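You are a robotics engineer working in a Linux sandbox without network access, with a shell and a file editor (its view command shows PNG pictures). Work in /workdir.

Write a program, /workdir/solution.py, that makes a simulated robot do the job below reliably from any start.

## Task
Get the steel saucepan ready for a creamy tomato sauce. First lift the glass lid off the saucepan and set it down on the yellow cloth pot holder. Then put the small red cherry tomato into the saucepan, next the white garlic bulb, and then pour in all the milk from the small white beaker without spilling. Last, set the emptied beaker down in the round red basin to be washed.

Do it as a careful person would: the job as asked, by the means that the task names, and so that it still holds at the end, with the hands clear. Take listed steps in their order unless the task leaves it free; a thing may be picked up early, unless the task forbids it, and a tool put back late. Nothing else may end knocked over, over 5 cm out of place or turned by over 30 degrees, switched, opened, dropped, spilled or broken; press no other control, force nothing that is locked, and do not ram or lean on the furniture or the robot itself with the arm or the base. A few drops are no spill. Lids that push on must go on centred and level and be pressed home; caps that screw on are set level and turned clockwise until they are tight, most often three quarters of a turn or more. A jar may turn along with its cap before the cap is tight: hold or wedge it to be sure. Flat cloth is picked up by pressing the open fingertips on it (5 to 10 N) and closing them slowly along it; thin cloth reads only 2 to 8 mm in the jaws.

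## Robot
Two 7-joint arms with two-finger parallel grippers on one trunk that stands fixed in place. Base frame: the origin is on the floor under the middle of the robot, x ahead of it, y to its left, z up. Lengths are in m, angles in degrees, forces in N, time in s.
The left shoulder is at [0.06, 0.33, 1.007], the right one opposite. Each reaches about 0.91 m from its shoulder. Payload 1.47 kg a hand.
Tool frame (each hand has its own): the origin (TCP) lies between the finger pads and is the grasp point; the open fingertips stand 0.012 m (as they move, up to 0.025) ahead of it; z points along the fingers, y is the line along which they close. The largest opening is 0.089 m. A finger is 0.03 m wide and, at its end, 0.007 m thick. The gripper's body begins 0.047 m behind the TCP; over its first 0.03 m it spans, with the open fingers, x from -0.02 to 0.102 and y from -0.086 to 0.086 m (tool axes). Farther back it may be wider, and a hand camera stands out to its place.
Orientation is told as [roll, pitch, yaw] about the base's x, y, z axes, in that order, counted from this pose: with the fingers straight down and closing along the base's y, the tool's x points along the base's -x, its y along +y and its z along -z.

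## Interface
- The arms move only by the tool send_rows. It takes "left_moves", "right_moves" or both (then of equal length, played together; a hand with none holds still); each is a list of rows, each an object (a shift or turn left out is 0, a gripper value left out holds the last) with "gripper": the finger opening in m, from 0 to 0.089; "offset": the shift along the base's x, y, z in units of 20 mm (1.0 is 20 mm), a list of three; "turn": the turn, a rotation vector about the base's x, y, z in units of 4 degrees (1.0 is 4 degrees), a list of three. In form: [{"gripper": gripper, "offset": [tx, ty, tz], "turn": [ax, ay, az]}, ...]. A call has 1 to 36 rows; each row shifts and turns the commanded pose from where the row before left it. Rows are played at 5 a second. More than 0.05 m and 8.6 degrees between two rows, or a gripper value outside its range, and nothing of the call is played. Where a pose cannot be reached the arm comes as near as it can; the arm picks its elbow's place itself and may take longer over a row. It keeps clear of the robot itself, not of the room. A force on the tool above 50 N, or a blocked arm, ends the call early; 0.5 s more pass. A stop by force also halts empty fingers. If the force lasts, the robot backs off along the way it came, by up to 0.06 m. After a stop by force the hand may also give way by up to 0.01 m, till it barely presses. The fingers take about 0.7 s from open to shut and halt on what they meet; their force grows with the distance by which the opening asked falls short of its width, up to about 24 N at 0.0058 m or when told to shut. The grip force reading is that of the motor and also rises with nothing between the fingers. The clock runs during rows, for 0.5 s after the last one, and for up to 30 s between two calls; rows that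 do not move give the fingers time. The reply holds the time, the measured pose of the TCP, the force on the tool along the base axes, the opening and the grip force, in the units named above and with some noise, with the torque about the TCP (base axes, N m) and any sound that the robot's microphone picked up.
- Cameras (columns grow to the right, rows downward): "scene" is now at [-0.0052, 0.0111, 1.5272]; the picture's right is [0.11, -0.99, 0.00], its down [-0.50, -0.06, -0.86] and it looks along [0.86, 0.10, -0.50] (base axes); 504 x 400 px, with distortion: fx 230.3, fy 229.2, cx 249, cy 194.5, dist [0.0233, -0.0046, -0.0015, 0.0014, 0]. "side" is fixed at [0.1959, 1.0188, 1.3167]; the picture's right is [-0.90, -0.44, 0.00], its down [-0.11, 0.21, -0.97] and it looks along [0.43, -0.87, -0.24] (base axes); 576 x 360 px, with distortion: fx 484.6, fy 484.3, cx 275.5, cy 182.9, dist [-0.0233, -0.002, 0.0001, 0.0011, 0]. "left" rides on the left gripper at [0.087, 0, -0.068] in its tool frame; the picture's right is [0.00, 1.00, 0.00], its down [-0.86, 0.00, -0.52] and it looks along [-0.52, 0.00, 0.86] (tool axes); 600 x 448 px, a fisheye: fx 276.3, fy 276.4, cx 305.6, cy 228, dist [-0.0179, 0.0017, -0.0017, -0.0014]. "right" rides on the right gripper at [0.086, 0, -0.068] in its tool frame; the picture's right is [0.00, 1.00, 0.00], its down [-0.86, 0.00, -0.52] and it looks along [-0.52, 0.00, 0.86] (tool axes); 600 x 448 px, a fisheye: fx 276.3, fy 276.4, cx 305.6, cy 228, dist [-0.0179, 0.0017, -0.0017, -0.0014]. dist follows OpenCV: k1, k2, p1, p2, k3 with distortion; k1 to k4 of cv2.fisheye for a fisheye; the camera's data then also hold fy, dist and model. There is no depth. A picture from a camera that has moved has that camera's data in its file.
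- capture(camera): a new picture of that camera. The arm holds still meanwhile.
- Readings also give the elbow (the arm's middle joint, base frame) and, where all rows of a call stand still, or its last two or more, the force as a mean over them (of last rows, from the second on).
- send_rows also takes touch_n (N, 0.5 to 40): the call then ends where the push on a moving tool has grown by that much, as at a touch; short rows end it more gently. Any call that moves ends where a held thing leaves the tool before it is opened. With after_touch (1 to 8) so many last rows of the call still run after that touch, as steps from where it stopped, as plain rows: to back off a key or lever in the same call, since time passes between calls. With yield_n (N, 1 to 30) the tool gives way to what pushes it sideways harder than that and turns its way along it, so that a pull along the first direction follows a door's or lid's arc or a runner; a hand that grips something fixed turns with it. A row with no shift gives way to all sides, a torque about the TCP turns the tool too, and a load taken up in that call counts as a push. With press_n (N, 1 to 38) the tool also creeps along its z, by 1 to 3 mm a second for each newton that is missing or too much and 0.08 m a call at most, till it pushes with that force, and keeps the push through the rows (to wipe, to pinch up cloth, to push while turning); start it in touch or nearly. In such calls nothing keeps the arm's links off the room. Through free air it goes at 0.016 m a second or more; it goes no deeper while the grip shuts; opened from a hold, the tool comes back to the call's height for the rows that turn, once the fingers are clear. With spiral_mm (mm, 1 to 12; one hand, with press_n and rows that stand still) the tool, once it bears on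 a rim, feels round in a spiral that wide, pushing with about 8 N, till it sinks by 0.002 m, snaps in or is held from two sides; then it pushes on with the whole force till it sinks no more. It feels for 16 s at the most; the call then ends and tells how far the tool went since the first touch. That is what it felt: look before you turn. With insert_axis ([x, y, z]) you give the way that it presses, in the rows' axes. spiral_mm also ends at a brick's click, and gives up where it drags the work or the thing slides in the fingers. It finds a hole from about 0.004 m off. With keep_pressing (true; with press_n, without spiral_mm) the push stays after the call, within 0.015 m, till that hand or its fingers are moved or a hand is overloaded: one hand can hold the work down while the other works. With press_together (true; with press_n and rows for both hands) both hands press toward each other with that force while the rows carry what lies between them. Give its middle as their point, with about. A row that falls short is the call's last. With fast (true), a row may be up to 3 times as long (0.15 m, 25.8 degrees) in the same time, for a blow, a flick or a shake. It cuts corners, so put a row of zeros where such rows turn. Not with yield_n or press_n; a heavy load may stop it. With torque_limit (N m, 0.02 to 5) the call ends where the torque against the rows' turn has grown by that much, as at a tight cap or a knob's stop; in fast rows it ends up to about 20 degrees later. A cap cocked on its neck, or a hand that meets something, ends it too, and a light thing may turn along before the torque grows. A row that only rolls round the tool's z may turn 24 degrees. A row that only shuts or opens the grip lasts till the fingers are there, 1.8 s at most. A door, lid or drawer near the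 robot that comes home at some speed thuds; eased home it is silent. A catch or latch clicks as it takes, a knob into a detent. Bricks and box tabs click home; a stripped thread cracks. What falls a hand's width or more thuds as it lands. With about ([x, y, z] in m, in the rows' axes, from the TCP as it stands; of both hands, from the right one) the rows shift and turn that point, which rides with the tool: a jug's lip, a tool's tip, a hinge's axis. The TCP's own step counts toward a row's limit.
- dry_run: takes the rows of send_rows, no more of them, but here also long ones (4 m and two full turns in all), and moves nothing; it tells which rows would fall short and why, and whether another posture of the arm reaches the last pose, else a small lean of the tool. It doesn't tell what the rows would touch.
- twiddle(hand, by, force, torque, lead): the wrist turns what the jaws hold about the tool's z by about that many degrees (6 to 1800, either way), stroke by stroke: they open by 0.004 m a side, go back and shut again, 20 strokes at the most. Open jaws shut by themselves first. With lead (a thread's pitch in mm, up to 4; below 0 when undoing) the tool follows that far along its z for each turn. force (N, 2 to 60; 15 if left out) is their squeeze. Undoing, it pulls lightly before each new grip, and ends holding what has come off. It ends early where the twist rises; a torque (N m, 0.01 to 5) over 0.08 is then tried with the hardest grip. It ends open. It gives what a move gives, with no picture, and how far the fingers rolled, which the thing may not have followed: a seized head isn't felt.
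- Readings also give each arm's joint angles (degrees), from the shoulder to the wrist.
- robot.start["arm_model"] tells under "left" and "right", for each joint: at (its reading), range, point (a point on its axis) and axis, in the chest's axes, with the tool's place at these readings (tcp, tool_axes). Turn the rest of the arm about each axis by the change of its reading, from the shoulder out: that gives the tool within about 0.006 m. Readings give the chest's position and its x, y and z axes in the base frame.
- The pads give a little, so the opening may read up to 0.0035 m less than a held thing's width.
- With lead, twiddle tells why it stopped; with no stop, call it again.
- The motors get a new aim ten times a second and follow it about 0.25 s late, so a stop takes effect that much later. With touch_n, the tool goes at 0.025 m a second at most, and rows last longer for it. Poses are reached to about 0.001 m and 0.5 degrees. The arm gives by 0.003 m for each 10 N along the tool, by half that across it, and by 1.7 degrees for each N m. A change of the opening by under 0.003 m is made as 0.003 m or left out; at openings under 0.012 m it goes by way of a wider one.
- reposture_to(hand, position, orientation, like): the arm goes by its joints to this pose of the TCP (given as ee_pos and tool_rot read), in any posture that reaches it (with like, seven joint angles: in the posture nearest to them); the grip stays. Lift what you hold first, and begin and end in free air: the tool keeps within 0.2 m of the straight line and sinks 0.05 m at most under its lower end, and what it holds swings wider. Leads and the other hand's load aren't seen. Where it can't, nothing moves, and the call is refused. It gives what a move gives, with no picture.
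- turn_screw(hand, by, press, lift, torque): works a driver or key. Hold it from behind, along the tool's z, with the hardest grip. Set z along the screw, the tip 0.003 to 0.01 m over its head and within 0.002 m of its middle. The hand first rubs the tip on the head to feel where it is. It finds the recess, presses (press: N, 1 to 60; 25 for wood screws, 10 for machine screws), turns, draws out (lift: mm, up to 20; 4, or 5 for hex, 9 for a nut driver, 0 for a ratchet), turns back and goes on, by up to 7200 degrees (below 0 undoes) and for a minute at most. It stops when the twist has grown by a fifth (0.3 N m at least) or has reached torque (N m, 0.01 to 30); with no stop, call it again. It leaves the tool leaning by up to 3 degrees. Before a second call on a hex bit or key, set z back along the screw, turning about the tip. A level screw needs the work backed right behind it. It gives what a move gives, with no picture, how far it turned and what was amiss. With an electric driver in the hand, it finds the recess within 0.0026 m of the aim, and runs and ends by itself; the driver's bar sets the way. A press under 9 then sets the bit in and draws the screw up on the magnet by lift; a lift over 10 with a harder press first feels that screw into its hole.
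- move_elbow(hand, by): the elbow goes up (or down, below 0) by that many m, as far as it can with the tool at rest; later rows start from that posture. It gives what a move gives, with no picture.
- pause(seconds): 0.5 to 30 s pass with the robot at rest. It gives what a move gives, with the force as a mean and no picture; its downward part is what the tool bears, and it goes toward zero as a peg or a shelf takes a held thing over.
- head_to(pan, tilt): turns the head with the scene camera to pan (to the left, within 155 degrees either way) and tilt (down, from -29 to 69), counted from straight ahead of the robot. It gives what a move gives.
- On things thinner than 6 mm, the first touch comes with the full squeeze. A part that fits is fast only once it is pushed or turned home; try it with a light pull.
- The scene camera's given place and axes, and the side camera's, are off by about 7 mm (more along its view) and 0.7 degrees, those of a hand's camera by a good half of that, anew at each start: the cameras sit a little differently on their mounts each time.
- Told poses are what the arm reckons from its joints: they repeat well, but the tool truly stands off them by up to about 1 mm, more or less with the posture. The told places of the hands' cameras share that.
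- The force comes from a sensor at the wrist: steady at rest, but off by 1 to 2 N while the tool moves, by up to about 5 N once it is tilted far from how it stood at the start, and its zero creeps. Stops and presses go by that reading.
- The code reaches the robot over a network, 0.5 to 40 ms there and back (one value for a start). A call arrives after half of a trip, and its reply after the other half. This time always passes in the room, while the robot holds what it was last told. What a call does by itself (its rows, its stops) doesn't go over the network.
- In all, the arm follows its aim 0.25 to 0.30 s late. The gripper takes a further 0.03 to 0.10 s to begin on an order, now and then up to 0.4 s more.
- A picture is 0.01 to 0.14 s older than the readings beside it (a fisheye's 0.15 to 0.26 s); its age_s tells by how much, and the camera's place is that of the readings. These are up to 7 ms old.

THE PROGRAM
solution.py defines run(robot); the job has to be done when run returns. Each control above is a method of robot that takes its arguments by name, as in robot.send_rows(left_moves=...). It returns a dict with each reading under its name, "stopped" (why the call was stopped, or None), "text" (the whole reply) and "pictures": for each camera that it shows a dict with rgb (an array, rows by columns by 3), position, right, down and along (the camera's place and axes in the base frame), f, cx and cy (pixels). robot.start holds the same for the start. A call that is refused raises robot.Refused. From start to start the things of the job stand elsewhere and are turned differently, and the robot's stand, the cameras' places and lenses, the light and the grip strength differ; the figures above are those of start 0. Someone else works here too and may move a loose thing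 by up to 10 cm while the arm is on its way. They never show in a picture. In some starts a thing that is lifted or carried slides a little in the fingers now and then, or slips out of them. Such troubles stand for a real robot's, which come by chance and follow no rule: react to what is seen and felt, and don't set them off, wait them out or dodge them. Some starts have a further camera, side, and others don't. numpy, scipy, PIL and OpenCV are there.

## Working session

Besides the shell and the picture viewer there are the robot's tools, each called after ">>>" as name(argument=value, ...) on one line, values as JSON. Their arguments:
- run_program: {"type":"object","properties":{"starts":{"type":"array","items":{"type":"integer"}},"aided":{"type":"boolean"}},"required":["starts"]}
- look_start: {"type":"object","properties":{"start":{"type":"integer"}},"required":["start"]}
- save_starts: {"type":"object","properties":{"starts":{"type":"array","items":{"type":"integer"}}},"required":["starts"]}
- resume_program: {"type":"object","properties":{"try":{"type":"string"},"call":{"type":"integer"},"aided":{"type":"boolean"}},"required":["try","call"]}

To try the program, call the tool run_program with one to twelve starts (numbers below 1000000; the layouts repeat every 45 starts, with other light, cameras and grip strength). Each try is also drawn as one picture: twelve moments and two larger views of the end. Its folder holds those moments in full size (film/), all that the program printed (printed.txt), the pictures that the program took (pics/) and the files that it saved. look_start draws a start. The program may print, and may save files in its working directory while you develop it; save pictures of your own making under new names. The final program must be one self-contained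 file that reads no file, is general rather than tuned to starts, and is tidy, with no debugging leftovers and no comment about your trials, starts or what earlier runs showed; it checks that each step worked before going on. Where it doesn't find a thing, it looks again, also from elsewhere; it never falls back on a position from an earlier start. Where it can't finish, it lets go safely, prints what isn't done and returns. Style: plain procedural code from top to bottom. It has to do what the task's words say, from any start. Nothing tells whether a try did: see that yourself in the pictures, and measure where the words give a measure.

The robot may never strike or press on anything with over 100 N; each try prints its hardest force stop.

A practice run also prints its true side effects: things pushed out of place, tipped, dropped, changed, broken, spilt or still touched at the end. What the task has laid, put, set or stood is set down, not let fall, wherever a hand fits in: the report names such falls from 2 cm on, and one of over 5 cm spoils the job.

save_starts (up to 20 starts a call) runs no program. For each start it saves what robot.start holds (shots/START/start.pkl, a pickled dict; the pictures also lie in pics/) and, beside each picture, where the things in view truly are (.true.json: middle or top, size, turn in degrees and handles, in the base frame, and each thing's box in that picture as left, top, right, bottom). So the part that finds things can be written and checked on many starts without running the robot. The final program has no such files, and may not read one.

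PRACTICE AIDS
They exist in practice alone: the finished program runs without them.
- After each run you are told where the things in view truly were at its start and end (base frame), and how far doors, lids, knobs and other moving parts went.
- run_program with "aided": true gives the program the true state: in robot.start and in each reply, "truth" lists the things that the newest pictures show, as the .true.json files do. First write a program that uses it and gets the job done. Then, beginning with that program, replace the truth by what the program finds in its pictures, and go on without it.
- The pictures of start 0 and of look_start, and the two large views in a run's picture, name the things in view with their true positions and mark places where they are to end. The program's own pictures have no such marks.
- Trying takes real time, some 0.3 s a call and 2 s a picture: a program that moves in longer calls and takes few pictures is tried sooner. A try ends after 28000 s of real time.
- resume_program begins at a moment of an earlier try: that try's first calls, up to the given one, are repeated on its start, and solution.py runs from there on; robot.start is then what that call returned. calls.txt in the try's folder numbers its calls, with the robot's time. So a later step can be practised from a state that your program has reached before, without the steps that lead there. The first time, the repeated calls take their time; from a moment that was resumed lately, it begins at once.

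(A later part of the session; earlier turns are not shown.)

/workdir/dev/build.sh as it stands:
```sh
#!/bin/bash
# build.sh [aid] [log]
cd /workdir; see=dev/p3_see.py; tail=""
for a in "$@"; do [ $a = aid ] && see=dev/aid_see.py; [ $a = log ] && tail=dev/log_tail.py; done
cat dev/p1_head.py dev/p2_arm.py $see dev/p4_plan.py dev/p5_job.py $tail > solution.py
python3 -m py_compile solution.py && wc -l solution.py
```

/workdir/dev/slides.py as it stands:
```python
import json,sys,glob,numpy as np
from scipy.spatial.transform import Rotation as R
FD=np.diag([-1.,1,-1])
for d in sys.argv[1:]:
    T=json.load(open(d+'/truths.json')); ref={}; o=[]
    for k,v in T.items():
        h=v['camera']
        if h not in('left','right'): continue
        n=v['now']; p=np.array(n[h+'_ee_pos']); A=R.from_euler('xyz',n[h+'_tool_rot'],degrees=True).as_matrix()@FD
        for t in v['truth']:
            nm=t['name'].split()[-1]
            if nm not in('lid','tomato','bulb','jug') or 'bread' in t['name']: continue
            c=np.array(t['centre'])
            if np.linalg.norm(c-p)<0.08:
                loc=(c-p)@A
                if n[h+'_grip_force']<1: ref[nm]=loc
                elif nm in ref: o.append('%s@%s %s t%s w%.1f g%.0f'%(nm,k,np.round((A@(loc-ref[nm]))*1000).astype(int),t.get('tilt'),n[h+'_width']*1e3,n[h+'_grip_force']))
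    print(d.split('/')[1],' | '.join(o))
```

```bash
cd /workdir; pkill -f planbench; dev/build.sh log; (python3 dev/planbench.py $(seq 26 44) > /tmp/pb.txt 2>&1 &); sed -n 1,200p runs/013_start4/log.txt | grep -E "look|plan|seat|PRINT" | cut -c1-250
```

```text
1235 solution.py
   look left ['basin', 'beaker', 'cloth', 'garlic', 'lid', 'pan', 'tomato'] cam 0.90 basin 0.90[0.783, 0.031, 0.9] | pan 0.83[0.689, 0.322, 0.9] | lid 0.82[0.682, 0.32, 0.986] | cloth 2.77[0.72, -0.197, 0.9] | beaker 0.87[0.549, 0.168, 0.9] | tomato 
   plan ('lid', 'cloth', []) (('left', 38, 1), None) edge 0.510 az -0.0
   look left [] cam 0.90 pan 0.98[0.683, 0.318, 0.9] | lid 1.12[0.681, 0.321, 0.986]
   look left [] cam 0.90 pan 0.98[0.678, 0.317, 0.9] | lid 1.14[0.681, 0.32, 0.986]
   look left [] cam 0.90 pan 1.06[0.679, 0.319, 0.9] | lid 1.17[0.681, 0.32, 0.986]
   look left [] cam 0.90 basin 1.10[0.781, 0.03, 0.9] | cloth 1.15[0.724, -0.205, 0.9]
   look left [] cam 0.90 basin 1.14[0.781, 0.03, 0.9] | lid 1.22[0.724, -0.205, 0.91] | cloth 1.80[0.722, -0.205, 0.9] | tomato 0.33
   plan ('tomato', 'pan', []) (('right', 90, 0), array([ 0.57454101, -0.04925159,  0.9       ])) edge 0.510 az -0.0
   look right [] cam 0.77 lid 0.75[0.724, -0.206, 0.91] | cloth 0.72[0.722, -0.205, 0.9] | tomato 1.08[0.582, -0.259, 0.9]
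   look right [] cam 0.77 lid 0.84[0.725, -0.205, 0.91] | cloth 0.70[0.722, -0.205, 0.9] | tomato 0.96[0.581, -0.258, 0.9]
   look right [] cam 0.77 lid 0.65[0.725, -0.205, 0.91] | cloth 0.53[0.722, -0.205, 0.9] | tomato 1.02[0.586, -0.257, 0.9]
   look right [] cam 0.77 basin 0.86[0.777, 0.025, 0.9] | lid 1.03[0.725, -0.205, 0.91] | cloth 1.82[0.722, -0.205, 0.9] | tomato 1.05[0.569, -0.053, 0.9] | garlic 0.94[0.589, 0.055, 0.9]
   plan ('tomato', 'pan', []) (('left', 90, 0), None) edge 0.510 az -0.0
   look left [] cam 0.90 cloth 0.45 | tomato 1.13[0.572, -0.05, 0.9] | garlic 1.30[0.589, 0.055, 0.9]
   look left [] cam 0.90 lid 0.38 | cloth 0.42 | tomato 1.04[0.57, -0.05, 0.9] | garlic 1.32[0.589, 0.055, 0.9]
   look left [] cam 0.90 tomato 1.05[0.575, -0.053, 0.9]
   look left [] cam 0.90 pan 1.07[0.682, 0.319, 0.9] | garlic 0.65[0.589, 0.055, 0.9]
   look left [] cam 0.90 pan 0.95[0.682, 0.319, 0.9] | tomato 1.12[0.73, 0.317, 0.903]
   plan ('garlic', 'pan', []) (('left', 83, 0), None) edge 0.510 az -0.0
   look left [] cam 0.90 basin 1.08[0.776, 0.026, 0.9] | lid 0.40 | beaker 0.87[0.548, 0.166, 0.9] | garlic 1.05[0.588, 0.057, 0.9]
   look left [] cam 0.90 garlic 1.21[0.586, 0.057, 0.9]
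   look left [] cam 0.90 garlic 1.20[0.59, 0.055, 0.9]
   look left [] cam 0.90 pan 1.10[0.682, 0.32, 0.9] | tomato 1.12[0.729, 0.316, 0.903]
   look left [] cam 0.90 pan 1.05[0.682, 0.32, 0.9] | tomato 1.12[0.729, 0.317, 0.903] | garlic 1.04[0.673, 0.321, 0.903]
   plan ('beaker', 'basin', []) (('left', 39, -1), None) edge 0.510 az -0.0
   look left [] cam 0.90 beaker 1.00[0.547, 0.167, 0.9] | tomato 1.03[0.729, 0.317, 0.903] | garlic 0.33
   look left [] cam 0.90 beaker 0.99[0.547, 0.166, 0.9]
   look left [] cam 0.90 beaker 0.94[0.548, 0.165, 0.9]
   seat 0.75 [-1.  0.  0.]
   seat 0.78 [ 1. -1.  1.]
   look left [] cam 0.90 pan 1.15[0.682, 0.32, 0.9] | tomato 0.74[0.729, 0.317, 0.903] | garlic 0.41
   seat 0.87 [ 3. -5.  1.]
   look left [] cam 0.90 basin 1.12[0.78, 0.028, 0.9] | lid 1.02[0.725, -0.205, 0.91] | cloth 1.73[0.722, -0.205, 0.9]
   look left [] cam 0.90 basin 1.13[0.778, 0.026, 0.9] | lid 0.98[0.725, -0.205, 0.91] | cloth 1.88[0.722, -0.205, 0.9] | beaker 1.07[0.794, 0.02, 0.904]
```

>>> run_program(starts=[72,47,48,50,52,63,67,74,78,81,86,89], aided=true)

```text
start 72: the program ran to its end; ended at 336 s after 150 calls; force stops 0; side effects: none; picture: runs/014_start72/film.png
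truly, at the start (base frame, m): saucepan lid middle [0.636, -0.325, 1.015], turned -45.0 degrees; yellow pot holder middle [0.293, -0.724, 0.905], its own corners [[0.294, -0.834, 0.903], [0.294, -0.833, 0.909], [0.214, -0.652, 0.909], [0.211, -0.653, 0.903]], 58% lying open; cherry tomato middle [0.181, -0.608, 0.914], turned 106.0 degrees; saucepan middle [0.695, -0.266, 0.949], turned 45.0 degrees; garlic bulb middle [0.364, -0.404, 0.926], turned 76.0 degrees; milk jug middle [0.445, -0.361, 0.943], turned -45.0 degrees; enamel basin middle [0.502, -0.573, 0.936], turned -45.0 degrees
truly, at the end (base frame, m): saucepan lid middle [0.298, -0.718, 0.939], turned -104.0 degrees; yellow pot holder middle [0.293, -0.724, 0.905], its own corners [[0.294, -0.834, 0.903], [0.294, -0.832, 0.909], [0.214, -0.652, 0.909], [0.211, -0.653, 0.903]], 58% lying open; cherry tomato middle [0.681, -0.365, 0.919], turned 15.0 degrees; saucepan middle [0.695, -0.266, 0.949], turned 45.0 degrees; garlic bulb middle [0.598, -0.336, 0.921], turned 19.0 degrees; milk jug middle [0.515, -0.58, 0.947], turned -59.0 degrees; enamel basin middle [0.502, -0.573, 0.936], turned -45.0 degrees; cooker front left knob middle [-0.12, -0.757, 0.833], turned to 0.0 degrees (shut 0.0, open 160.0); cooker back left knob middle [-0.202, -0.839, 0.833], turned to 0.0 degrees (shut 0.0, open 160.0)
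truly, parts that move: cooker front left knob turns from 0 (shut) to 160 (open) degrees: 0 at the start, 0 to 0 on the way, 0 at the end; cooker back left knob turns from 0 (shut) to 160 (open) degrees: 0 at the start, 0 to 0 on the way, 0 at the end; microwave door turns from 0 (shut) to 100 (open) degrees: 0 at the start, 0 to 0 on the way, 0 at the end; cooker gas cock turns from 0 (shut) to 90 (open) degrees: 90 at the start, 90 to 90 on the way, 90 at the end; right grocery cupboard door turns from 0 (shut) to 100 (open) degrees: 0 at the start, 0 to 0 on the way, 0 at the end

start 47: the program ran to its end; ended at 391 s after 157 calls; force stops 0; side effects: none; picture: runs/014_start47/film.png
truly, at the start (base frame, m): saucepan lid middle [0.68, 0.17, 1.015], turned 0.0 degrees; yellow pot holder middle [0.719, -0.355, 0.905], its own corners [[0.797, -0.432, 0.903], [0.797, -0.431, 0.909], [0.612, -0.359, 0.909], [0.611, -0.363, 0.903]], 58% lying open; cherry tomato middle [0.581, -0.226, 0.914], turned 62.0 degrees; saucepan middle [0.68, 0.253, 0.949], turned 90.0 degrees; garlic bulb middle [0.582, -0.131, 0.926], turned -176.0 degrees; milk jug middle [0.568, 0.02, 0.943], turned 174.0 degrees; enamel basin middle [0.81, -0.103, 0.936], turned -94.0 degrees
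truly, at the end (base frame, m): saucepan lid middle [0.715, -0.349, 0.939], turned -41.0 degrees; yellow pot holder middle [0.719, -0.355, 0.905], its own corners [[0.797, -0.432, 0.903], [0.797, -0.43, 0.909], [0.612, -0.359, 0.909], [0.611, -0.363, 0.903]], 58% lying open; cherry tomato middle [0.697, 0.107, 0.918], turned 142.0 degrees; saucepan middle [0.68, 0.253, 0.949], turned 90.0 degrees; garlic bulb middle [0.691, 0.156, 0.924], turned -4.0 degrees; milk jug middle [0.818, -0.092, 0.947], turned 153.0 degrees; enamel basin middle [0.81, -0.103, 0.936], turned -94.0 degrees; cooker front left knob middle [0.45, -0.67, 0.833], turned to 0.0 degrees (shut 0.0, open 160.0); cooker back left knob middle [0.45, -0.786, 0.833], turned to 0.0 degrees (shut 0.0, open 160.0)
truly, parts that move: microwave start button slides from 0 (shut) to 2 (open) mm: -0 at the start, -0 to -0 on the way, -0 at the end; microwave stop button slides from 0 (shut) to 2 (open) mm: -0 at the start, -0 to -0 on the way, -0 at the end; cooker front left knob turns from 0 (shut) to 160 (open) degrees: 0 at the start, 0 to 0 on the way, 0 at the end; cooker back left knob turns from 0 (shut) to 160 (open) degrees: 0 at the start, 0 to 0 on the way, 0 at the end; bread bin lid turns from 0 (shut) to 78 (open) degrees: -0 at the start, -0 to -0 on the way, -0 at the end; microwave door turns from 0 (shut) to 100 (open) degrees: 0 at the start, 0 to 0 on the way, 0 at the end; cooker gas cock turns from 0 (shut) to 90 (open) degrees: 90 at the start, 90 to 90 on the way, 90 at the end

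start 48: the program ran to its end; ended at 113 s after 54 calls; force stops 0; side effects: cherry tomato is still touched; picture: runs/014_start48/film.png
truly, at the start (base frame, m): saucepan lid middle [0.68, 0.27, 1.015], turned 0.0 degrees; yellow pot holder middle [0.719, -0.255, 0.905], its own corners [[0.797, -0.332, 0.903], [0.797, -0.331, 0.909], [0.612, -0.259, 0.909], [0.611, -0.263, 0.903]], 58% lying open; cherry tomato middle [0.544, -0.261, 0.914], turned 101.0 degrees; saucepan middle [0.68, 0.353, 0.949], turned 90.0 degrees; garlic bulb middle [0.54, -0.023, 0.926], turned 92.0 degrees; milk jug middle [0.538, 0.069, 0.943], turned -86.0 degrees; enamel basin middle [0.76, 0.0, 0.936], turned 0.0 degrees; microwave start button middle [0.72, -0.141, 1.489], slid to -0.0 (shut 0.0, open 0.002); microwave stop button middle [0.72, -0.097, 1.489], slid to -0.0 (shut 0.0, open 0.002)
truly, at the end (base frame, m): saucepan lid middle [0.716, -0.245, 0.939], turned -57.0 degrees; yellow pot holder middle [0.719, -0.255, 0.905], its own corners [[0.797, -0.332, 0.903], [0.797, -0.331, 0.909], [0.612, -0.259, 0.909], [0.611, -0.263, 0.903]], 58% lying open; cherry tomato middle [0.544, -0.26, 0.939], turned 101.0 degrees; saucepan middle [0.68, 0.353, 0.949], turned 90.0 degrees; garlic bulb middle [0.54, -0.023, 0.926], turned 92.0 degrees; milk jug middle [0.538, 0.069, 0.943], turned -86.0 degrees; enamel basin middle [0.76, 0.0, 0.936], turned 0.0 degrees; cooker front left knob middle [0.45, -0.57, 0.833], turned to 0.0 degrees (shut 0.0, open 160.0); storage jar middle [0.96, -0.22, 0.945], turned -70.0 degrees; cooker back left knob middle [0.45, -0.686, 0.833], turned to 0.0 degrees (shut 0.0, open 160.0); sugar bag middle [0.648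, -0.086, 0.573], turned -92.0 degrees
truly, parts that move: microwave start button slides from 0 (shut) to 2 (open) mm: -0 at the start, -0 to -0 on the way, -0 at the end; microwave stop button slides from 0 (shut) to 2 (open) mm: -0 at the start, -0 to -0 on the way, -0 at the end; cooker front left knob turns from 0 (shut) to 160 (open) degrees: 0 at the start, 0 to 0 on the way, 0 at the end; cooker back left knob turns from 0 (shut) to 160 (open) degrees: 0 at the start, 0 to 0 on the way, 0 at the end; cooker back right knob turns from 0 (shut) to 160 (open) degrees: 0 at the start, 0 to 0 on the way, 0 at the end; cooker gas cock turns from 0 (shut) to 90 (open) degrees: 90 at the start, 90 to 90 on the way, 90 at the end; microwave time dial turns from 0 (shut) to 330 (open) degrees: -0 at the start, -0 to -0 on the way, -0 at the end; cooker front right knob turns from 0 (shut) to 160 (open) degrees: 0 at the start, 0 to 0 on the way, 0 at the end
Trying again: the tomato cannot be lifted there.
Giving up: there is no room to set the tomato down. Not done: the tomato to the pan, the garlic to the pan, the beaker to the basin, the milk.
The hands are not cleared away: there is no room to set the tomato down.

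start 50: the program ran to its end; ended at 297 s after 129 calls; force stops 0; side effects: none; picture: runs/014_start50/film.png
truly, at the start (base frame, m): saucepan lid middle [0.68, 0.22, 1.015], turned 0.0 degrees; yellow pot holder middle [0.719, -0.305, 0.905], its own corners [[0.797, -0.382, 0.903], [0.797, -0.381, 0.909], [0.612, -0.309, 0.909], [0.611, -0.313, 0.903]], 58% lying open; cherry tomato middle [0.56, -0.029, 0.914], turned -130.0 degrees; saucepan middle [0.68, 0.303, 0.949], turned 90.0 degrees; garlic bulb middle [0.568, -0.103, 0.926], turned 78.0 degrees; milk jug middle [0.577, 0.044, 0.943], turned 180.0 degrees; enamel basin middle [0.809, -0.051, 0.936], turned -8.0 degrees
truly, at the end (base frame, m): saucepan lid middle [0.714, -0.297, 0.939], turned -51.0 degrees; yellow pot holder middle [0.719, -0.305, 0.905], its own corners [[0.797, -0.382, 0.903], [0.797, -0.38, 0.909], [0.612, -0.309, 0.909], [0.611, -0.313, 0.903]], 58% lying open; cherry tomato middle [0.638, 0.257, 0.919], turned -158.0 degrees; saucepan middle [0.68, 0.303, 0.949], turned 90.0 degrees; garlic bulb middle [0.647, 0.211, 0.921], turned -110.0 degrees; milk jug middle [0.814, -0.036, 0.947], turned 149.0 degrees; enamel basin middle [0.809, -0.051, 0.936], turned -8.0 degrees; cooker front left knob middle [0.45, -0.62, 0.833], turned to 0.0 degrees (shut 0.0, open 160.0); cooker back left knob middle [0.45, -0.736, 0.833], turned to 0.0 degrees (shut 0.0, open 160.0)
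truly, parts that move: microwave start button slides from 0 (shut) to 2 (open) mm: -0 at the start, -0 to -0 on the way, -0 at the end; microwave stop button slides from 0 (shut) to 2 (open) mm: -0 at the start, -0 to -0 on the way, -0 at the end; cooker front left knob turns from 0 (shut) to 160 (open) degrees: 0 at the start, 0 to 0 on the way, 0 at the end; cooker back left knob turns from 0 (shut) to 160 (open) degrees: 0 at the start, 0 to 0 on the way, 0 at the end; bread bin lid turns from 0 (shut) to 78 (open) degrees: -0 at the start, -0 to -0 on the way, -0 at the end; microwave door turns from 0 (shut) to 100 (open) degrees: 0 at the start, 0 to 0 on the way, 0 at the end; cooker gas cock turns from 0 (shut) to 90 (open) degrees: 90 at the start, 90 to 90 on the way, 90 at the end; cooker back right knob turns from 0 (shut) to 160 (open) degrees: 0 at the start, 0 to 0 on the way, 0 at the end

start 52: the program ran to its end; ended at 368 s after 150 calls; force stops 0; side effects: none; picture: runs/014_start52/film.png
truly, at the start (base frame, m): saucepan lid middle [0.68, 0.22, 1.015], turned 0.0 degrees; yellow pot holder middle [0.719, -0.305, 0.905], its own corners [[0.797, -0.382, 0.903], [0.797, -0.381, 0.909], [0.612, -0.309, 0.909], [0.611, -0.313, 0.903]], 58% lying open; cherry tomato middle [0.567, -0.233, 0.914], turned 73.0 degrees; saucepan middle [0.68, 0.303, 0.949], turned 90.0 degrees; garlic bulb middle [0.549, -0.106, 0.926], turned -97.0 degrees; milk jug middle [0.55, 0.069, 0.943], turned -17.0 degrees; enamel basin middle [0.76, -0.05, 0.936], turned 0.0 degrees; microwave stop button middle [0.72, -0.147, 1.489], slid to -0.0 (shut 0.0, open 0.002)
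truly, at the end (base frame, m): saucepan lid middle [0.714, -0.298, 0.939], turned -49.0 degrees; yellow pot holder middle [0.719, -0.305, 0.905], its own corners [[0.797, -0.382, 0.903], [0.797, -0.381, 0.909], [0.612, -0.309, 0.909], [0.611, -0.313, 0.903]], 58% lying open; cherry tomato middle [0.683, 0.222, 0.919], turned 48.0 degrees; saucepan middle [0.68, 0.303, 0.949], turned 90.0 degrees; garlic bulb middle [0.681, 0.269, 0.925], turned 92.0 degrees; milk jug middle [0.773, -0.043, 0.947], turned -34.0 degrees; enamel basin middle [0.76, -0.05, 0.936], turned 0.0 degrees; cooker front left knob middle [0.45, -0.62, 0.833], turned to 0.0 degrees (shut 0.0, open 160.0); cooker back left knob middle [0.45, -0.736, 0.833], turned to 0.0 degrees (shut 0.0, open 160.0)
truly, parts that move: microwave stop button slides from 0 (shut) to 2 (open) mm: -0 at the start, -0 to -0 on the way, -0 at the end; cooker front left knob turns from 0 (shut) to 160 (open) degrees: 0 at the start, 0 to 0 on the way, 0 at the end; cooker back left knob turns from 0 (shut) to 160 (open) degrees: 0 at the start, 0 to 0 on the way, 0 at the end; bread bin lid turns from 0 (shut) to 78 (open) degrees: -0 at the start, -0 to -0 on the way, -0 at the end; microwave door turns from 0 (shut) to 100 (open) degrees: 0 at the start, 0 to 0 on the way, 0 at the end; cooker gas cock turns from 0 (shut) to 90 (open) degrees: 90 at the start, 90 to 90 on the way, 90 at the end; cooker back right knob turns from 0 (shut) to 160 (open) degrees: 0 at the start, 0 to 0 on the way, 0 at the end

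start 63: the program ran to its end; ended at 372 s after 150 calls; force stops 0; side effects: none; picture: runs/014_start63/film.png
truly, at the start (base frame, m): saucepan lid middle [0.68, 0.27, 1.015], turned 0.0 degrees; yellow pot holder middle [0.719, -0.255, 0.905], its own corners [[0.797, -0.332, 0.903], [0.797, -0.331, 0.909], [0.612, -0.259, 0.909], [0.611, -0.263, 0.903]], 58% lying open; cherry tomato middle [0.586, -0.221, 0.914], turned -23.0 degrees; saucepan middle [0.68, 0.353, 0.949], turned 90.0 degrees; garlic bulb middle [0.565, -0.073, 0.926], turned -147.0 degrees; milk jug middle [0.57, 0.11, 0.943], turned 0.0 degrees; enamel basin middle [0.852, 0.001, 0.936], turned 7.0 degrees
truly, at the end (base frame, m): saucepan lid middle [0.718, -0.253, 0.939], turned -7.0 degrees; yellow pot holder middle [0.719, -0.255, 0.905], its own corners [[0.797, -0.332, 0.903], [0.797, -0.331, 0.909], [0.612, -0.259, 0.909], [0.611, -0.263, 0.903]], 58% lying open; cherry tomato middle [0.744, 0.262, 0.919], turned 15.0 degrees; saucepan middle [0.68, 0.353, 0.949], turned 90.0 degrees; garlic bulb middle [0.667, 0.273, 0.921], turned -116.0 degrees; milk jug middle [0.851, 0.004, 0.947], turned -30.0 degrees; enamel basin middle [0.852, 0.001, 0.936], turned 7.0 degrees; cooker back left knob middle [0.45, -0.686, 0.833], turned to 0.0 degrees (shut 0.0, open 160.0); cooker front left knob middle [0.45, -0.57, 0.833], turned to 0.0 degrees (shut 0.0, open 160.0)
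truly, parts that move: microwave start button slides from 0 (shut) to 2 (open) mm: -0 at the start, -0 to -0 on the way, -0 at the end; microwave stop button slides from 0 (shut) to 2 (open) mm: -0 at the start, -0 to -0 on the way, -0 at the end; cooker front left knob turns from 0 (shut) to 160 (open) degrees: 0 at the start, 0 to 0 on the way, 0 at the end; cooker back left knob turns from 0 (shut) to 160 (open) degrees: 0 at the start, 0 to 0 on the way, 0 at the end; cooker gas cock turns from 0 (shut) to 90 (open) degrees: 90 at the start, 90 to 90 on the way, 90 at the end; bread bin lid turns from 0 (shut) to 78 (open) degrees: -0 at the start, -0 to -0 on the way, -0 at the end

start 67: the program ran to its end; ended at 395 s after 177 calls; force stops 0; side effects: none; picture: runs/014_start67/film.png
truly, at the start (base frame, m): saucepan lid middle [0.68, 0.22, 1.015], turned 0.0 degrees; yellow pot holder middle [0.719, -0.305, 0.905], its own corners [[0.797, -0.382, 0.903], [0.797, -0.381, 0.909], [0.612, -0.309, 0.909], [0.611, -0.313, 0.903]], 58% lying open; cherry tomato middle [0.613, -0.129, 0.914], turned -85.0 degrees; saucepan middle [0.68, 0.303, 0.949], turned 90.0 degrees; garlic bulb middle [0.681, -0.157, 0.926], turned 159.0 degrees; milk jug middle [0.57, 0.06, 0.943], turned 0.0 degrees; enamel basin middle [0.881, -0.04, 0.936], turned 94.0 degrees
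truly, at the end (base frame, m): saucepan lid middle [0.722, -0.303, 0.939], turned -50.0 degrees; yellow pot holder middle [0.718, -0.305, 0.905], its own corners [[0.797, -0.382, 0.903], [0.796, -0.38, 0.909], [0.612, -0.309, 0.909], [0.61, -0.313, 0.903]], 58% lying open; cherry tomato middle [0.7, 0.215, 0.919], turned 111.0 degrees; saucepan middle [0.68, 0.303, 0.949], turned 90.0 degrees; garlic bulb middle [0.634, 0.235, 0.921], turned -169.0 degrees; milk jug middle [0.881, -0.038, 0.947], turned -48.0 degrees; enamel basin middle [0.881, -0.04, 0.936], turned 94.0 degrees; cooker front left knob middle [0.45, -0.62, 0.833], turned to 0.0 degrees (shut 0.0, open 160.0); cooker back left knob middle [0.45, -0.736, 0.833], turned to 0.0 degrees (shut 0.0, open 160.0)
truly, parts that move: microwave start button slides from 0 (shut) to 2 (open) mm: -0 at the start, -0 to -0 on the way, -0 at the end; microwave stop button slides from 0 (shut) to 2 (open) mm: -0 at the start, -0 to -0 on the way, -0 at the end; cooker front left knob turns from 0 (shut) to 160 (open) degrees: 0 at the start, 0 to 0 on the way, 0 at the end; cooker back left knob turns from 0 (shut) to 160 (open) degrees: 0 at the start, 0 to 0 on the way, 0 at the end; bread bin lid turns from 0 (shut) to 78 (open) degrees: -0 at the start, -0 to -0 on the way, -0 at the end; cooker back right knob turns from 0 (shut) to 160 (open) degrees: 0 at the start, 0 to 0 on the way, 0 at the end; cooker gas cock turns from 0 (shut) to 90 (open) degrees: 90 at the start, 90 to 90 on the way, 90 at the end; cooker front right knob turns from 0 (shut) to 160 (open) degrees: 0 at the start, 0 to 0 on the way, 0 at the end

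start 74: the program ran to its end; ended at 438 s after 179 calls; force stops 0; side effects: none; picture: runs/014_start74/film.png
truly, at the start (base frame, m): saucepan lid middle [0.68, 0.22, 1.015], turned 0.0 degrees; yellow pot holder middle [0.719, -0.305, 0.905], its own corners [[0.797, -0.382, 0.903], [0.797, -0.381, 0.909], [0.612, -0.309, 0.909], [0.611, -0.313, 0.903]], 58% lying open; cherry tomato middle [0.632, -0.411, 0.914], turned 137.0 degrees; saucepan middle [0.68, 0.303, 0.949], turned 90.0 degrees; garlic bulb middle [0.546, -0.294, 0.926], turned -24.0 degrees; milk jug middle [0.549, 0.009, 0.943], turned -136.0 degrees; enamel basin middle [0.76, -0.05, 0.936], turned 0.0 degrees
truly, at the end (base frame, m): saucepan lid middle [0.715, -0.298, 0.939], turned -49.0 degrees; yellow pot holder middle [0.719, -0.305, 0.905], its own corners [[0.797, -0.382, 0.903], [0.797, -0.38, 0.909], [0.612, -0.309, 0.909], [0.611, -0.313, 0.903]], 58% lying open; cherry tomato middle [0.731, 0.191, 0.919], turned -20.0 degrees; saucepan middle [0.68, 0.303, 0.949], turned 90.0 degrees; garlic bulb middle [0.644, 0.23, 0.921], turned 147.0 degrees; milk jug middle [0.748, -0.058, 0.947], turned -146.0 degrees; enamel basin middle [0.76, -0.05, 0.936], turned 0.0 degrees; cooker front left knob middle [0.45, -0.62, 0.833], turned to 0.0 degrees (shut 0.0, open 160.0); cooker back left knob middle [0.45, -0.736, 0.833], turned to 0.0 degrees (shut 0.0, open 160.0)
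truly, parts that move: cooker front left knob turns from 0 (shut) to 160 (open) degrees: 0 at the start, 0 to 0 on the way, 0 at the end; cooker back left knob turns from 0 (shut) to 160 (open) degrees: 0 at the start, 0 to 0 on the way, 0 at the end; bread bin lid turns from 0 (shut) to 78 (open) degrees: -0 at the start, -0 to -0 on the way, -0 at the end; microwave door turns from 0 (shut) to 100 (open) degrees: 0 at the start, 0 to 0 on the way, 0 at the end; cooker gas cock turns from 0 (shut) to 90 (open) degrees: 90 at the start, 90 to 90 on the way, 90 at the end

start 78: the program ran to its end; ended at 346 s after 150 calls; force stops 0; side effects: none; picture: runs/014_start78/film.png
truly, at the start (base frame, m): saucepan lid middle [0.68, 0.17, 1.015], turned 0.0 degrees; yellow pot holder middle [0.719, -0.355, 0.905], its own corners [[0.797, -0.432, 0.903], [0.797, -0.431, 0.909], [0.612, -0.359, 0.909], [0.611, -0.363, 0.903]], 58% lying open; cherry tomato middle [0.574, -0.339, 0.914], turned 16.0 degrees; saucepan middle [0.68, 0.253, 0.949], turned 90.0 degrees; garlic bulb middle [0.553, -0.271, 0.926], turned 6.0 degrees; milk jug middle [0.605, 0.0, 0.943], turned -109.0 degrees; enamel basin middle [0.84, -0.094, 0.936], turned 79.0 degrees; microwave stop button middle [0.72, -0.197, 1.489], slid to -0.0 (shut 0.0, open 0.002); microwave start button middle [0.72, -0.24, 1.489], slid to -0.0 (shut 0.0, open 0.002)
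truly, at the end (base frame, m): saucepan lid middle [0.723, -0.35, 0.939], turned -41.0 degrees; yellow pot holder middle [0.719, -0.355, 0.905], its own corners [[0.797, -0.432, 0.903], [0.797, -0.431, 0.909], [0.612, -0.359, 0.909], [0.611, -0.363, 0.903]], 58% lying open; cherry tomato middle [0.697, 0.215, 0.92], turned 0.0 degrees; saucepan middle [0.68, 0.253, 0.949], turned 90.0 degrees; garlic bulb middle [0.668, 0.142, 0.923], turned 19.0 degrees; milk jug middle [0.859, -0.101, 0.947], turned -103.0 degrees; enamel basin middle [0.84, -0.094, 0.936], turned 79.0 degrees; cooker front left knob middle [0.45, -0.67, 0.833], turned to 0.0 degrees (shut 0.0, open 160.0); cooker back left knob middle [0.45, -0.786, 0.833], turned to 0.0 degrees (shut 0.0, open 160.0)
truly, parts that move: microwave stop button slides from 0 (shut) to 2 (open) mm: -0 at the start, -0 to -0 on the way, -0 at the end; microwave start button slides from 0 (shut) to 2 (open) mm: -0 at the start, -0 to -0 on the way, -0 at the end; cooker front left knob turns from 0 (shut) to 160 (open) degrees: 0 at the start, 0 to 0 on the way, 0 at the end; cooker back left knob turns from 0 (shut) to 160 (open) degrees: 0 at the start, 0 to 0 on the way, 0 at the end; bread bin lid turns from 0 (shut) to 78 (open) degrees: -0 at the start, -0 to -0 on the way, -0 at the end; microwave door turns from 0 (shut) to 100 (open) degrees: 0 at the start, 0 to 0 on the way, 0 at the end; cooker gas cock turns from 0 (shut) to 90 (open) degrees: 90 at the start, 90 to 90 on the way, 90 at the end; right grocery cupboard door turns from 0 (shut) to 100 (open) degrees: 0 at the start, 0 to 0 on the way, 0 at the end

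start 81: the program ran to its end; ended at 307 s after 123 calls; force stops 0; side effects: none; picture: runs/014_start81/film.png
truly, at the start (base frame, m): saucepan lid middle [0.68, 0.27, 1.015], turned 0.0 degrees; yellow pot holder middle [0.719, -0.255, 0.905], its own corners [[0.797, -0.332, 0.903], [0.797, -0.331, 0.909], [0.612, -0.259, 0.909], [0.611, -0.263, 0.903]], 58% lying open; cherry tomato middle [0.558, -0.092, 0.914], turned 135.0 degrees; saucepan middle [0.68, 0.353, 0.949], turned 90.0 degrees; garlic bulb middle [0.626, -0.105, 0.926], turned -5.0 degrees; milk jug middle [0.579, 0.065, 0.943], turned 77.0 degrees; enamel basin middle [0.811, -0.001, 0.936], turned 178.0 degrees
truly, at the end (base frame, m): saucepan lid middle [0.719, -0.253, 0.939], turned -57.0 degrees; yellow pot holder middle [0.719, -0.255, 0.905], its own corners [[0.797, -0.332, 0.903], [0.797, -0.331, 0.909], [0.612, -0.259, 0.909], [0.611, -0.263, 0.903]], 58% lying open; cherry tomato middle [0.642, 0.274, 0.919], turned 154.0 degrees; saucepan middle [0.68, 0.353, 0.949], turned 90.0 degrees; garlic bulb middle [0.687, 0.319, 0.921], turned 102.0 degrees; milk jug middle [0.83, 0.006, 0.947], turned 61.0 degrees; enamel basin middle [0.811, -0.001, 0.936], turned 178.0 degrees; cooker back left knob middle [0.45, -0.686, 0.833], turned to 0.0 degrees (shut 0.0, open 160.0); cooker front left knob middle [0.45, -0.57, 0.833], turned to 0.0 degrees (shut 0.0, open 160.0)
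truly, parts that move: microwave start button slides from 0 (shut) to 2 (open) mm: -0 at the start, -0 to -0 on the way, -0 at the end; microwave stop button slides from 0 (shut) to 2 (open) mm: -0 at the start, -0 to -0 on the way, -0 at the end; cooker front left knob turns from 0 (shut) to 160 (open) degrees: 0 at the start, 0 to 0 on the way, 0 at the end; cooker back left knob turns from 0 (shut) to 160 (open) degrees: 0 at the start, 0 to 0 on the way, 0 at the end; cooker back right knob turns from 0 (shut) to 160 (open) degrees: 0 at the start, 0 to 0 on the way, 0 at the end; cooker gas cock turns from 0 (shut) to 90 (open) degrees: 90 at the start, 90 to 90 on the way, 90 at the end; microwave time dial turns from 0 (shut) to 330 (open) degrees: -0 at the start, -0 to -0 on the way, -0 at the end; cooker front right knob turns from 0 (shut) to 160 (open) degrees: 0 at the start, 0 to 0 on the way, 0 at the end

start 86: the program ran to its end; ended at 309 s after 126 calls; force stops 0; side effects: none; picture: runs/014_start86/film.png
truly, at the start (base frame, m): saucepan lid middle [0.73, 0.22, 1.015], turned 0.0 degrees; yellow pot holder middle [0.769, -0.305, 0.905], its own corners [[0.847, -0.382, 0.903], [0.847, -0.381, 0.909], [0.662, -0.309, 0.909], [0.661, -0.313, 0.903]], 58% lying open; cherry tomato middle [0.587, -0.202, 0.914], turned -49.0 degrees; saucepan middle [0.73, 0.303, 0.949], turned 90.0 degrees; garlic bulb middle [0.596, -0.101, 0.926], turned -151.0 degrees; milk jug middle [0.605, 0.002, 0.943], turned -168.0 degrees; enamel basin middle [0.855, -0.064, 0.936], turned -83.0 degrees
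truly, at the end (base frame, m): saucepan lid middle [0.773, -0.3, 0.939], turned -17.0 degrees; yellow pot holder middle [0.768, -0.305, 0.905], its own corners [[0.847, -0.382, 0.903], [0.847, -0.381, 0.909], [0.662, -0.309, 0.909], [0.66, -0.313, 0.903]], 57% lying open; cherry tomato middle [0.761, 0.18, 0.918], turned -165.0 degrees; saucepan middle [0.73, 0.303, 0.949], turned 90.0 degrees; garlic bulb middle [0.731, 0.277, 0.925], turned 77.0 degrees; milk jug middle [0.857, -0.063, 0.947], turned 159.0 degrees; enamel basin middle [0.855, -0.064, 0.936], turned -83.0 degrees
truly, parts that move: cooker front left knob turns from 0 (shut) to 160 (open) degrees: 0 at the start, 0 to 0 on the way, 0 at the end; bread bin lid turns from 0 (shut) to 78 (open) degrees: -0 at the start, -0 to -0 on the way, -0 at the end; cooker back left knob turns from 0 (shut) to 160 (open) degrees: 0 at the start, 0 to 0 on the way, 0 at the end; microwave door turns from 0 (shut) to 100 (open) degrees: 0 at the start, 0 to 0 on the way, 0 at the end; cooker gas cock turns from 0 (shut) to 90 (open) degrees: 90 at the start, 90 to 90 on the way, 90 at the end; cooker back right knob turns from 0 (shut) to 160 (open) degrees: 0 at the start, 0 to 0 on the way, 0 at the end

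start 89: the program ran to its end; ended at 306 s after 129 calls; force stops 0; side effects: none; picture: runs/014_start89/film.png
truly, at the start (base frame, m): saucepan lid middle [0.325, 0.636, 1.015], turned 45.0 degrees; yellow pot holder middle [0.724, 0.293, 0.905], its own corners [[0.834, 0.293, 0.903], [0.833, 0.294, 0.909], [0.652, 0.214, 0.909], [0.653, 0.211, 0.903]], 58% lying open; cherry tomato middle [0.544, 0.208, 0.914], turned 10.0 degrees; saucepan middle [0.267, 0.695, 0.949], turned 135.0 degrees; garlic bulb middle [0.503, 0.337, 0.926], turned 36.0 degrees; milk jug middle [0.382, 0.416, 0.943], turned -99.0 degrees; enamel basin middle [0.61, 0.565, 0.936], turned -134.0 degrees; microwave stop button middle [0.613, 0.405, 1.489], slid to -0.0 (shut 0.0, open 0.002); microwave door middle [0.467, 0.574, 1.591], turned to 0.0 degrees (shut 0.0, open 100.0)
truly, at the end (base frame, m): saucepan lid middle [0.721, 0.298, 0.939], turned -7.0 degrees; yellow pot holder middle [0.724, 0.293, 0.905], its own corners [[0.834, 0.293, 0.903], [0.833, 0.294, 0.909], [0.652, 0.214, 0.909], [0.653, 0.211, 0.903]], 58% lying open; cherry tomato middle [0.317, 0.664, 0.919], turned -34.0 degrees; saucepan middle [0.267, 0.695, 0.949], turned 135.0 degrees; garlic bulb middle [0.323, 0.608, 0.931], turned 80.0 degrees; milk jug middle [0.626, 0.572, 0.947], turned -111.0 degrees; enamel basin middle [0.61, 0.565, 0.936], turned -134.0 degrees; bread bin lid middle [-0.067, 1.057, 1.016], turned to -0.0 degrees (shut 0.0, open 78.0)
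truly, parts that move: microwave stop button slides from 0 (shut) to 2 (open) mm: -0 at the start, -0 to -0 on the way, -0 at the end; microwave door turns from 0 (shut) to 100 (open) degrees: 0 at the start, 0 to 0 on the way, 0 at the end; microwave start button slides from 0 (shut) to 2 (open) mm: -0 at the start, -0 to -0 on the way, -0 at the end; bread bin lid turns from 0 (shut) to 78 (open) degrees: -0 at the start, -0 to -0 on the way, -0 at the end; cooker front left knob turns from 0 (shut) to 160 (open) degrees: 0 at the start, 0 to 0 on the way, 0 at the end; cooker gas cock turns from 0 (shut) to 90 (open) degrees: 90 at the start, 90 to 90 on the way, 90 at the end
```

```bash
cd /workdir; tail -22 runs/014_start48/log.txt | cut -c1-260; python3 dev/slides.py runs/014_* | cut -c1-330; cat /tmp/pb.txt | cut -c1-200 | grep -E "STUCK|NO|g-|g[0-5] " ; wc -l /tmp/pb.txt
```

```text
39 repost r 0 {} t 86.6 [0.2013, -0.6388, 1.1765] [-0.2, 19.9, 114.6] w 0.0646 0.1 F [-0.3, -0.2, 0.1] [0.03, -0.03, 0.01] q [-66, -40, 0, 123, 0, 77, 0]  
40 repost l 0 {} t 88.3 [0.4827, 0.537, 1.1994] [0.1, 17.9, -153.8] w 0.089 0.1 F [0.3, -0.2, 0.5] [0.03, 0.07, 0.02] q [-25, -13, -1, 98, 0, 77, 0]  
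41 repost l 0 {} t 90.5 [0.6483, 0.2064, 1.1594] [-0.1, 16.0, 168.0] w 0.089 0.0 F [0.2, 0.2, 0.2] [-0.01, 0.04, -0.02] q [11, 14, 1, 73, 0, 77, 0]  
42 repost l 0 {} t 92.2 [0.5108, -0.2114, 1.0594] [-0.1, 14.2, 129.9] w 0.089 0.1 F [0.4, 0.2, 0.1] [-0.03, 0.06, -0.02] q [50, 40, 1, 49, 0, 77, 0]  
43 send_r l 5 {} t 95.2 [0.5114, -0.2123, 1.0597] [-0.1, 14.2, 129.9] w 0.0547 0.1 F [0.2, 0.0, 0.2] [0.01, 0.03, -0.02] q [50, 40, 1, 48, 0, 77, 0]  
44 capture left
   look left [] cam 0.90 lid 1.08[0.715, -0.244, 0.91] | cloth 1.51[0.724, -0.25, 0.9] | tomato 1.10[0.545, -0.262, 0.9] | garlic 0.39
45 send_r l 9 {'touch_n': 8} t 100.6 [0.5352, -0.25, 0.9781] [0.1, 13.7, 129.9] w 0.0547 0.1 F [0.2, 0.6, 0.0] [-0.07, 0.03, -0.02] q [50, 58, 1, 31, -1, 77, 1]  
46 capture left
   look left [] cam 0.90 lid 1.05[0.715, -0.244, 0.91] | cloth 1.47[0.724, -0.25, 0.9] | tomato 1.07[0.544, -0.262, 0.9]
47 send_r l 5 {'touch_n': 5} t 104.0 [0.5414, -0.2581, 0.928] [0.1, 13.7, 129.4] w 0.0547 0.0 F [0.5, 0.2, 0.3] [-0.01, 0.07, -0.02] q [50, 59, 1, 37, -1, 70, 0]  
48 capture left
   look left [] cam 0.90 tomato 0.99[0.545, -0.261, 0.9]
49 send_r l 2 {'touch_n': 5} t 105.5 [0.5425, -0.2578, 0.9291] [-0.1, 14.4, 129.9] w 0.0547 0.1 F [0.2, 0.4, 0.6] [-0.03, 0.03, -0.03] q [50, 58, 1, 40, -1, 68, 1]  
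50 pause l 0 {} t 107.1 [0.5426, -0.2578, 0.9292] [-0.1, 14.5, 129.9] w 0.0547 0.1 F [0.2, 0.3, 0.7] [-0.01, 0.04, -0.03] q [50, 58, 1, 40, -1, 68, 1]  
51 send_r l 4 {} t 108.6 [0.5426, -0.2578, 0.9292] [-0.1, 14.5, 129.9] w 0.0349 0.1 F [0.3, 0.6, 0.6] [-0.05, 0.05, -0.04] q [50, 58, 1, 40, -1, 68, 1]  
52 send_r l 5 {} t 110.4 [0.5426, -0.2578, 0.9293] [-0.1, 14.5, 129.9] w 0.0282 4.0 F [0.0, 0.4, 0.7] [-0.03, 0.01, -0.02] q [50, 58, 1, 40, -1, 68, 1]  
53 send_r l 4 {} t 111.9 [0.5423, -0.2581, 0.9549] [-0.1, 14.5, 129.9] w 0.0282 3.7 F [0.2, -0.1, 0.5] [0.03, 0.04, -0.01] q [50, 60, 1, 31, -1, 74, 1]  
54 pause l 0 {} t 113.5 [0.5424, -0.2575, 0.9544] [-0.1, 14.4, 129.9] w 0.0282 3.8 F [0.1, 0.3, 0.2] [-0.02, 0.02, -0.01] q [50, 60, 1, 31, -1, 74, 1]  
   PRINT Trying again: the tomato cannot be lifted there.
   PRINT Giving up: there is no room to set the tomato down. Not done: the tomato to the pan, the garlic to the pan, the beaker to the basin, the milk.
   PRINT The hands are not cleared away: there is no room to set the tomato down.
014_start47 lid@31 [ 2 -1  0] t0 w40.7 g23 | tomato@81 [-5  1 -2] t21 w27.1 g5 | bulb@103 [-4  0  3] t15 w54.1 g22 | jug@127 [0 0 0] t0 w71.5 g22 | jug@129 [ 0 -1  0] t0 w71.5 g23 | jug@148 [0 0 5] t5 w70.4 g19
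014_start48 lid@28 [-1  1 -1] t1 w40.6 g28
014_start50 lid@33 [ 2 -1 -5] t0 w40.7 g27 | tomato@60 [ 0 -3 -2] t28 w27.7 g3 | bulb@82 [-7 -3  1] t7 w55.9 g27 | jug@107 [-1  1  0] t0 w73.3 g27 | jug@109 [-2  2  0] t1 w73.3 g26 | jug@120 [1 4 2] t2 w70.7 g26
014_start52 lid@31 [0 1 1] t0 w40.9 g28 | tomato@81 [ 1 -1 -1] t22 w28.1 g4 | bulb@103 [-2  2  0] t7 w56.0 g27 | jug@128 [ 0  0 -1] t0 w73.1 g27 | jug@130 [ 0  1 -2] t0 w73.1 g28 | jug@141 [ 0  2 -2] t0 w73.1 g26
014_start63 lid@35 [-2  1 -3] t1 w40.9 g28 | tomato@84 [-1  1 -2] t28 w28.1 g4 | bulb@106 [ 1  2 -1] t7 w54.4 g28 | jug@128 [ 1 -1 -2] t0 w72.7 g27 | jug@130 [ 1  0 -2] t1 w72.7 g27 | jug@141 [ 1 -1 -2] t1 w72.7 g26
014_start67 lid@50 [ 0 -1  0] t1 w40.9 g24 | tomato@78 [-4  0 -2] t14 w28.4 g3 | bulb@129 [-1  2  0] t7 w58.1 g24 | jug@154 [-2  0  0] t0 w72.9 g24 | jug@156 [-1  0  0] t0 w72.9 g24 | jug@167 [-1  1 -1] t0 w72.9 g22
014_start72 lid@44 [ 0 -1  0] t0 w41.0 g28 | tomato@68 [1 0 0] t28 w28.5 g4 | bulb@91 [-2  1 -2] t7 w54.2 g28 | jug@128 [1 1 0] t0 w73.7 g28 | jug@130 [ 1  1 -1] t0 w73.7 g28 | jug@141 [ 2  1 -1] t0 w73.7 g27
014_start74 lid@31 [0 1 0] t0 w40.8 g23 | tomato@81 [ 0  1 -2] t21 w28.3 g5 | bulb@132 [-2  0 -1] t7 w54.0 g22 | jug@157 [ -4  -6 -15] t9 w73.2 g23 | jug@159 [ -4  -6 -14] t9 w73.2 g24 | jug@170 [ -5  -4 -15] t8 w73.2 g22
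014_start78 lid@33 [1 2 0] t0 w40.3 g28 | tomato@82 [-4  2 -1] t22 w28.1 g5 | bulb@104 [ 0  2 -1] t14 w55.7 g28 | jug@128 [ 0 -1 -1] t0 w71.9 g27 | jug@130 [ 0 -1  0] t0 w71.9 g28 | jug@141 [ 0 -1  0] t0 w71.9 g26
014_start81 lid@28 [ 0 -1  1] t0 w40.9 g28 | tomato@57 [-1 -1  0] t22 w27.9 g3 | bulb@79 [-5  1  0] t14 w54.9 g28 | jug@101 [1 1 1] t0 w71.6 g28 | jug@103 [1 1 1] t0 w71.6 g28 | jug@114 [1 0 1] t0 w71.6 g27
014_start86 lid@31 [0 0 0] t0 w40.8 g28 | tomato@58 [-1 -1  0] t14 w28.4 g5 | bulb@80 [ 1 -3  1] t4 w55.2 g28 | jug@104 [ 0  0 -2] t0 w72.0 g28 | jug@106 [ 0  0 -1] t0 w72.0 g28 | jug@117 [ 0 -1 -1] t0 w72.0 g25
014_start89 lid@39 [0 0 0] t1 w40.6 g28 | tomato@63 [-1 -2 -2] t27 w28.2 g4 | bulb@85 [ 0 -1  0] t8 w54.4 g27 | jug@106 [-1 -1 -1] t0 w71.7 g28 | jug@108 [-1 -2 -1] t0 w71.7 g28 | jug@119 [-2 -2 -2] t0 w71.7 g26
19 /tmp/pb.txt
```

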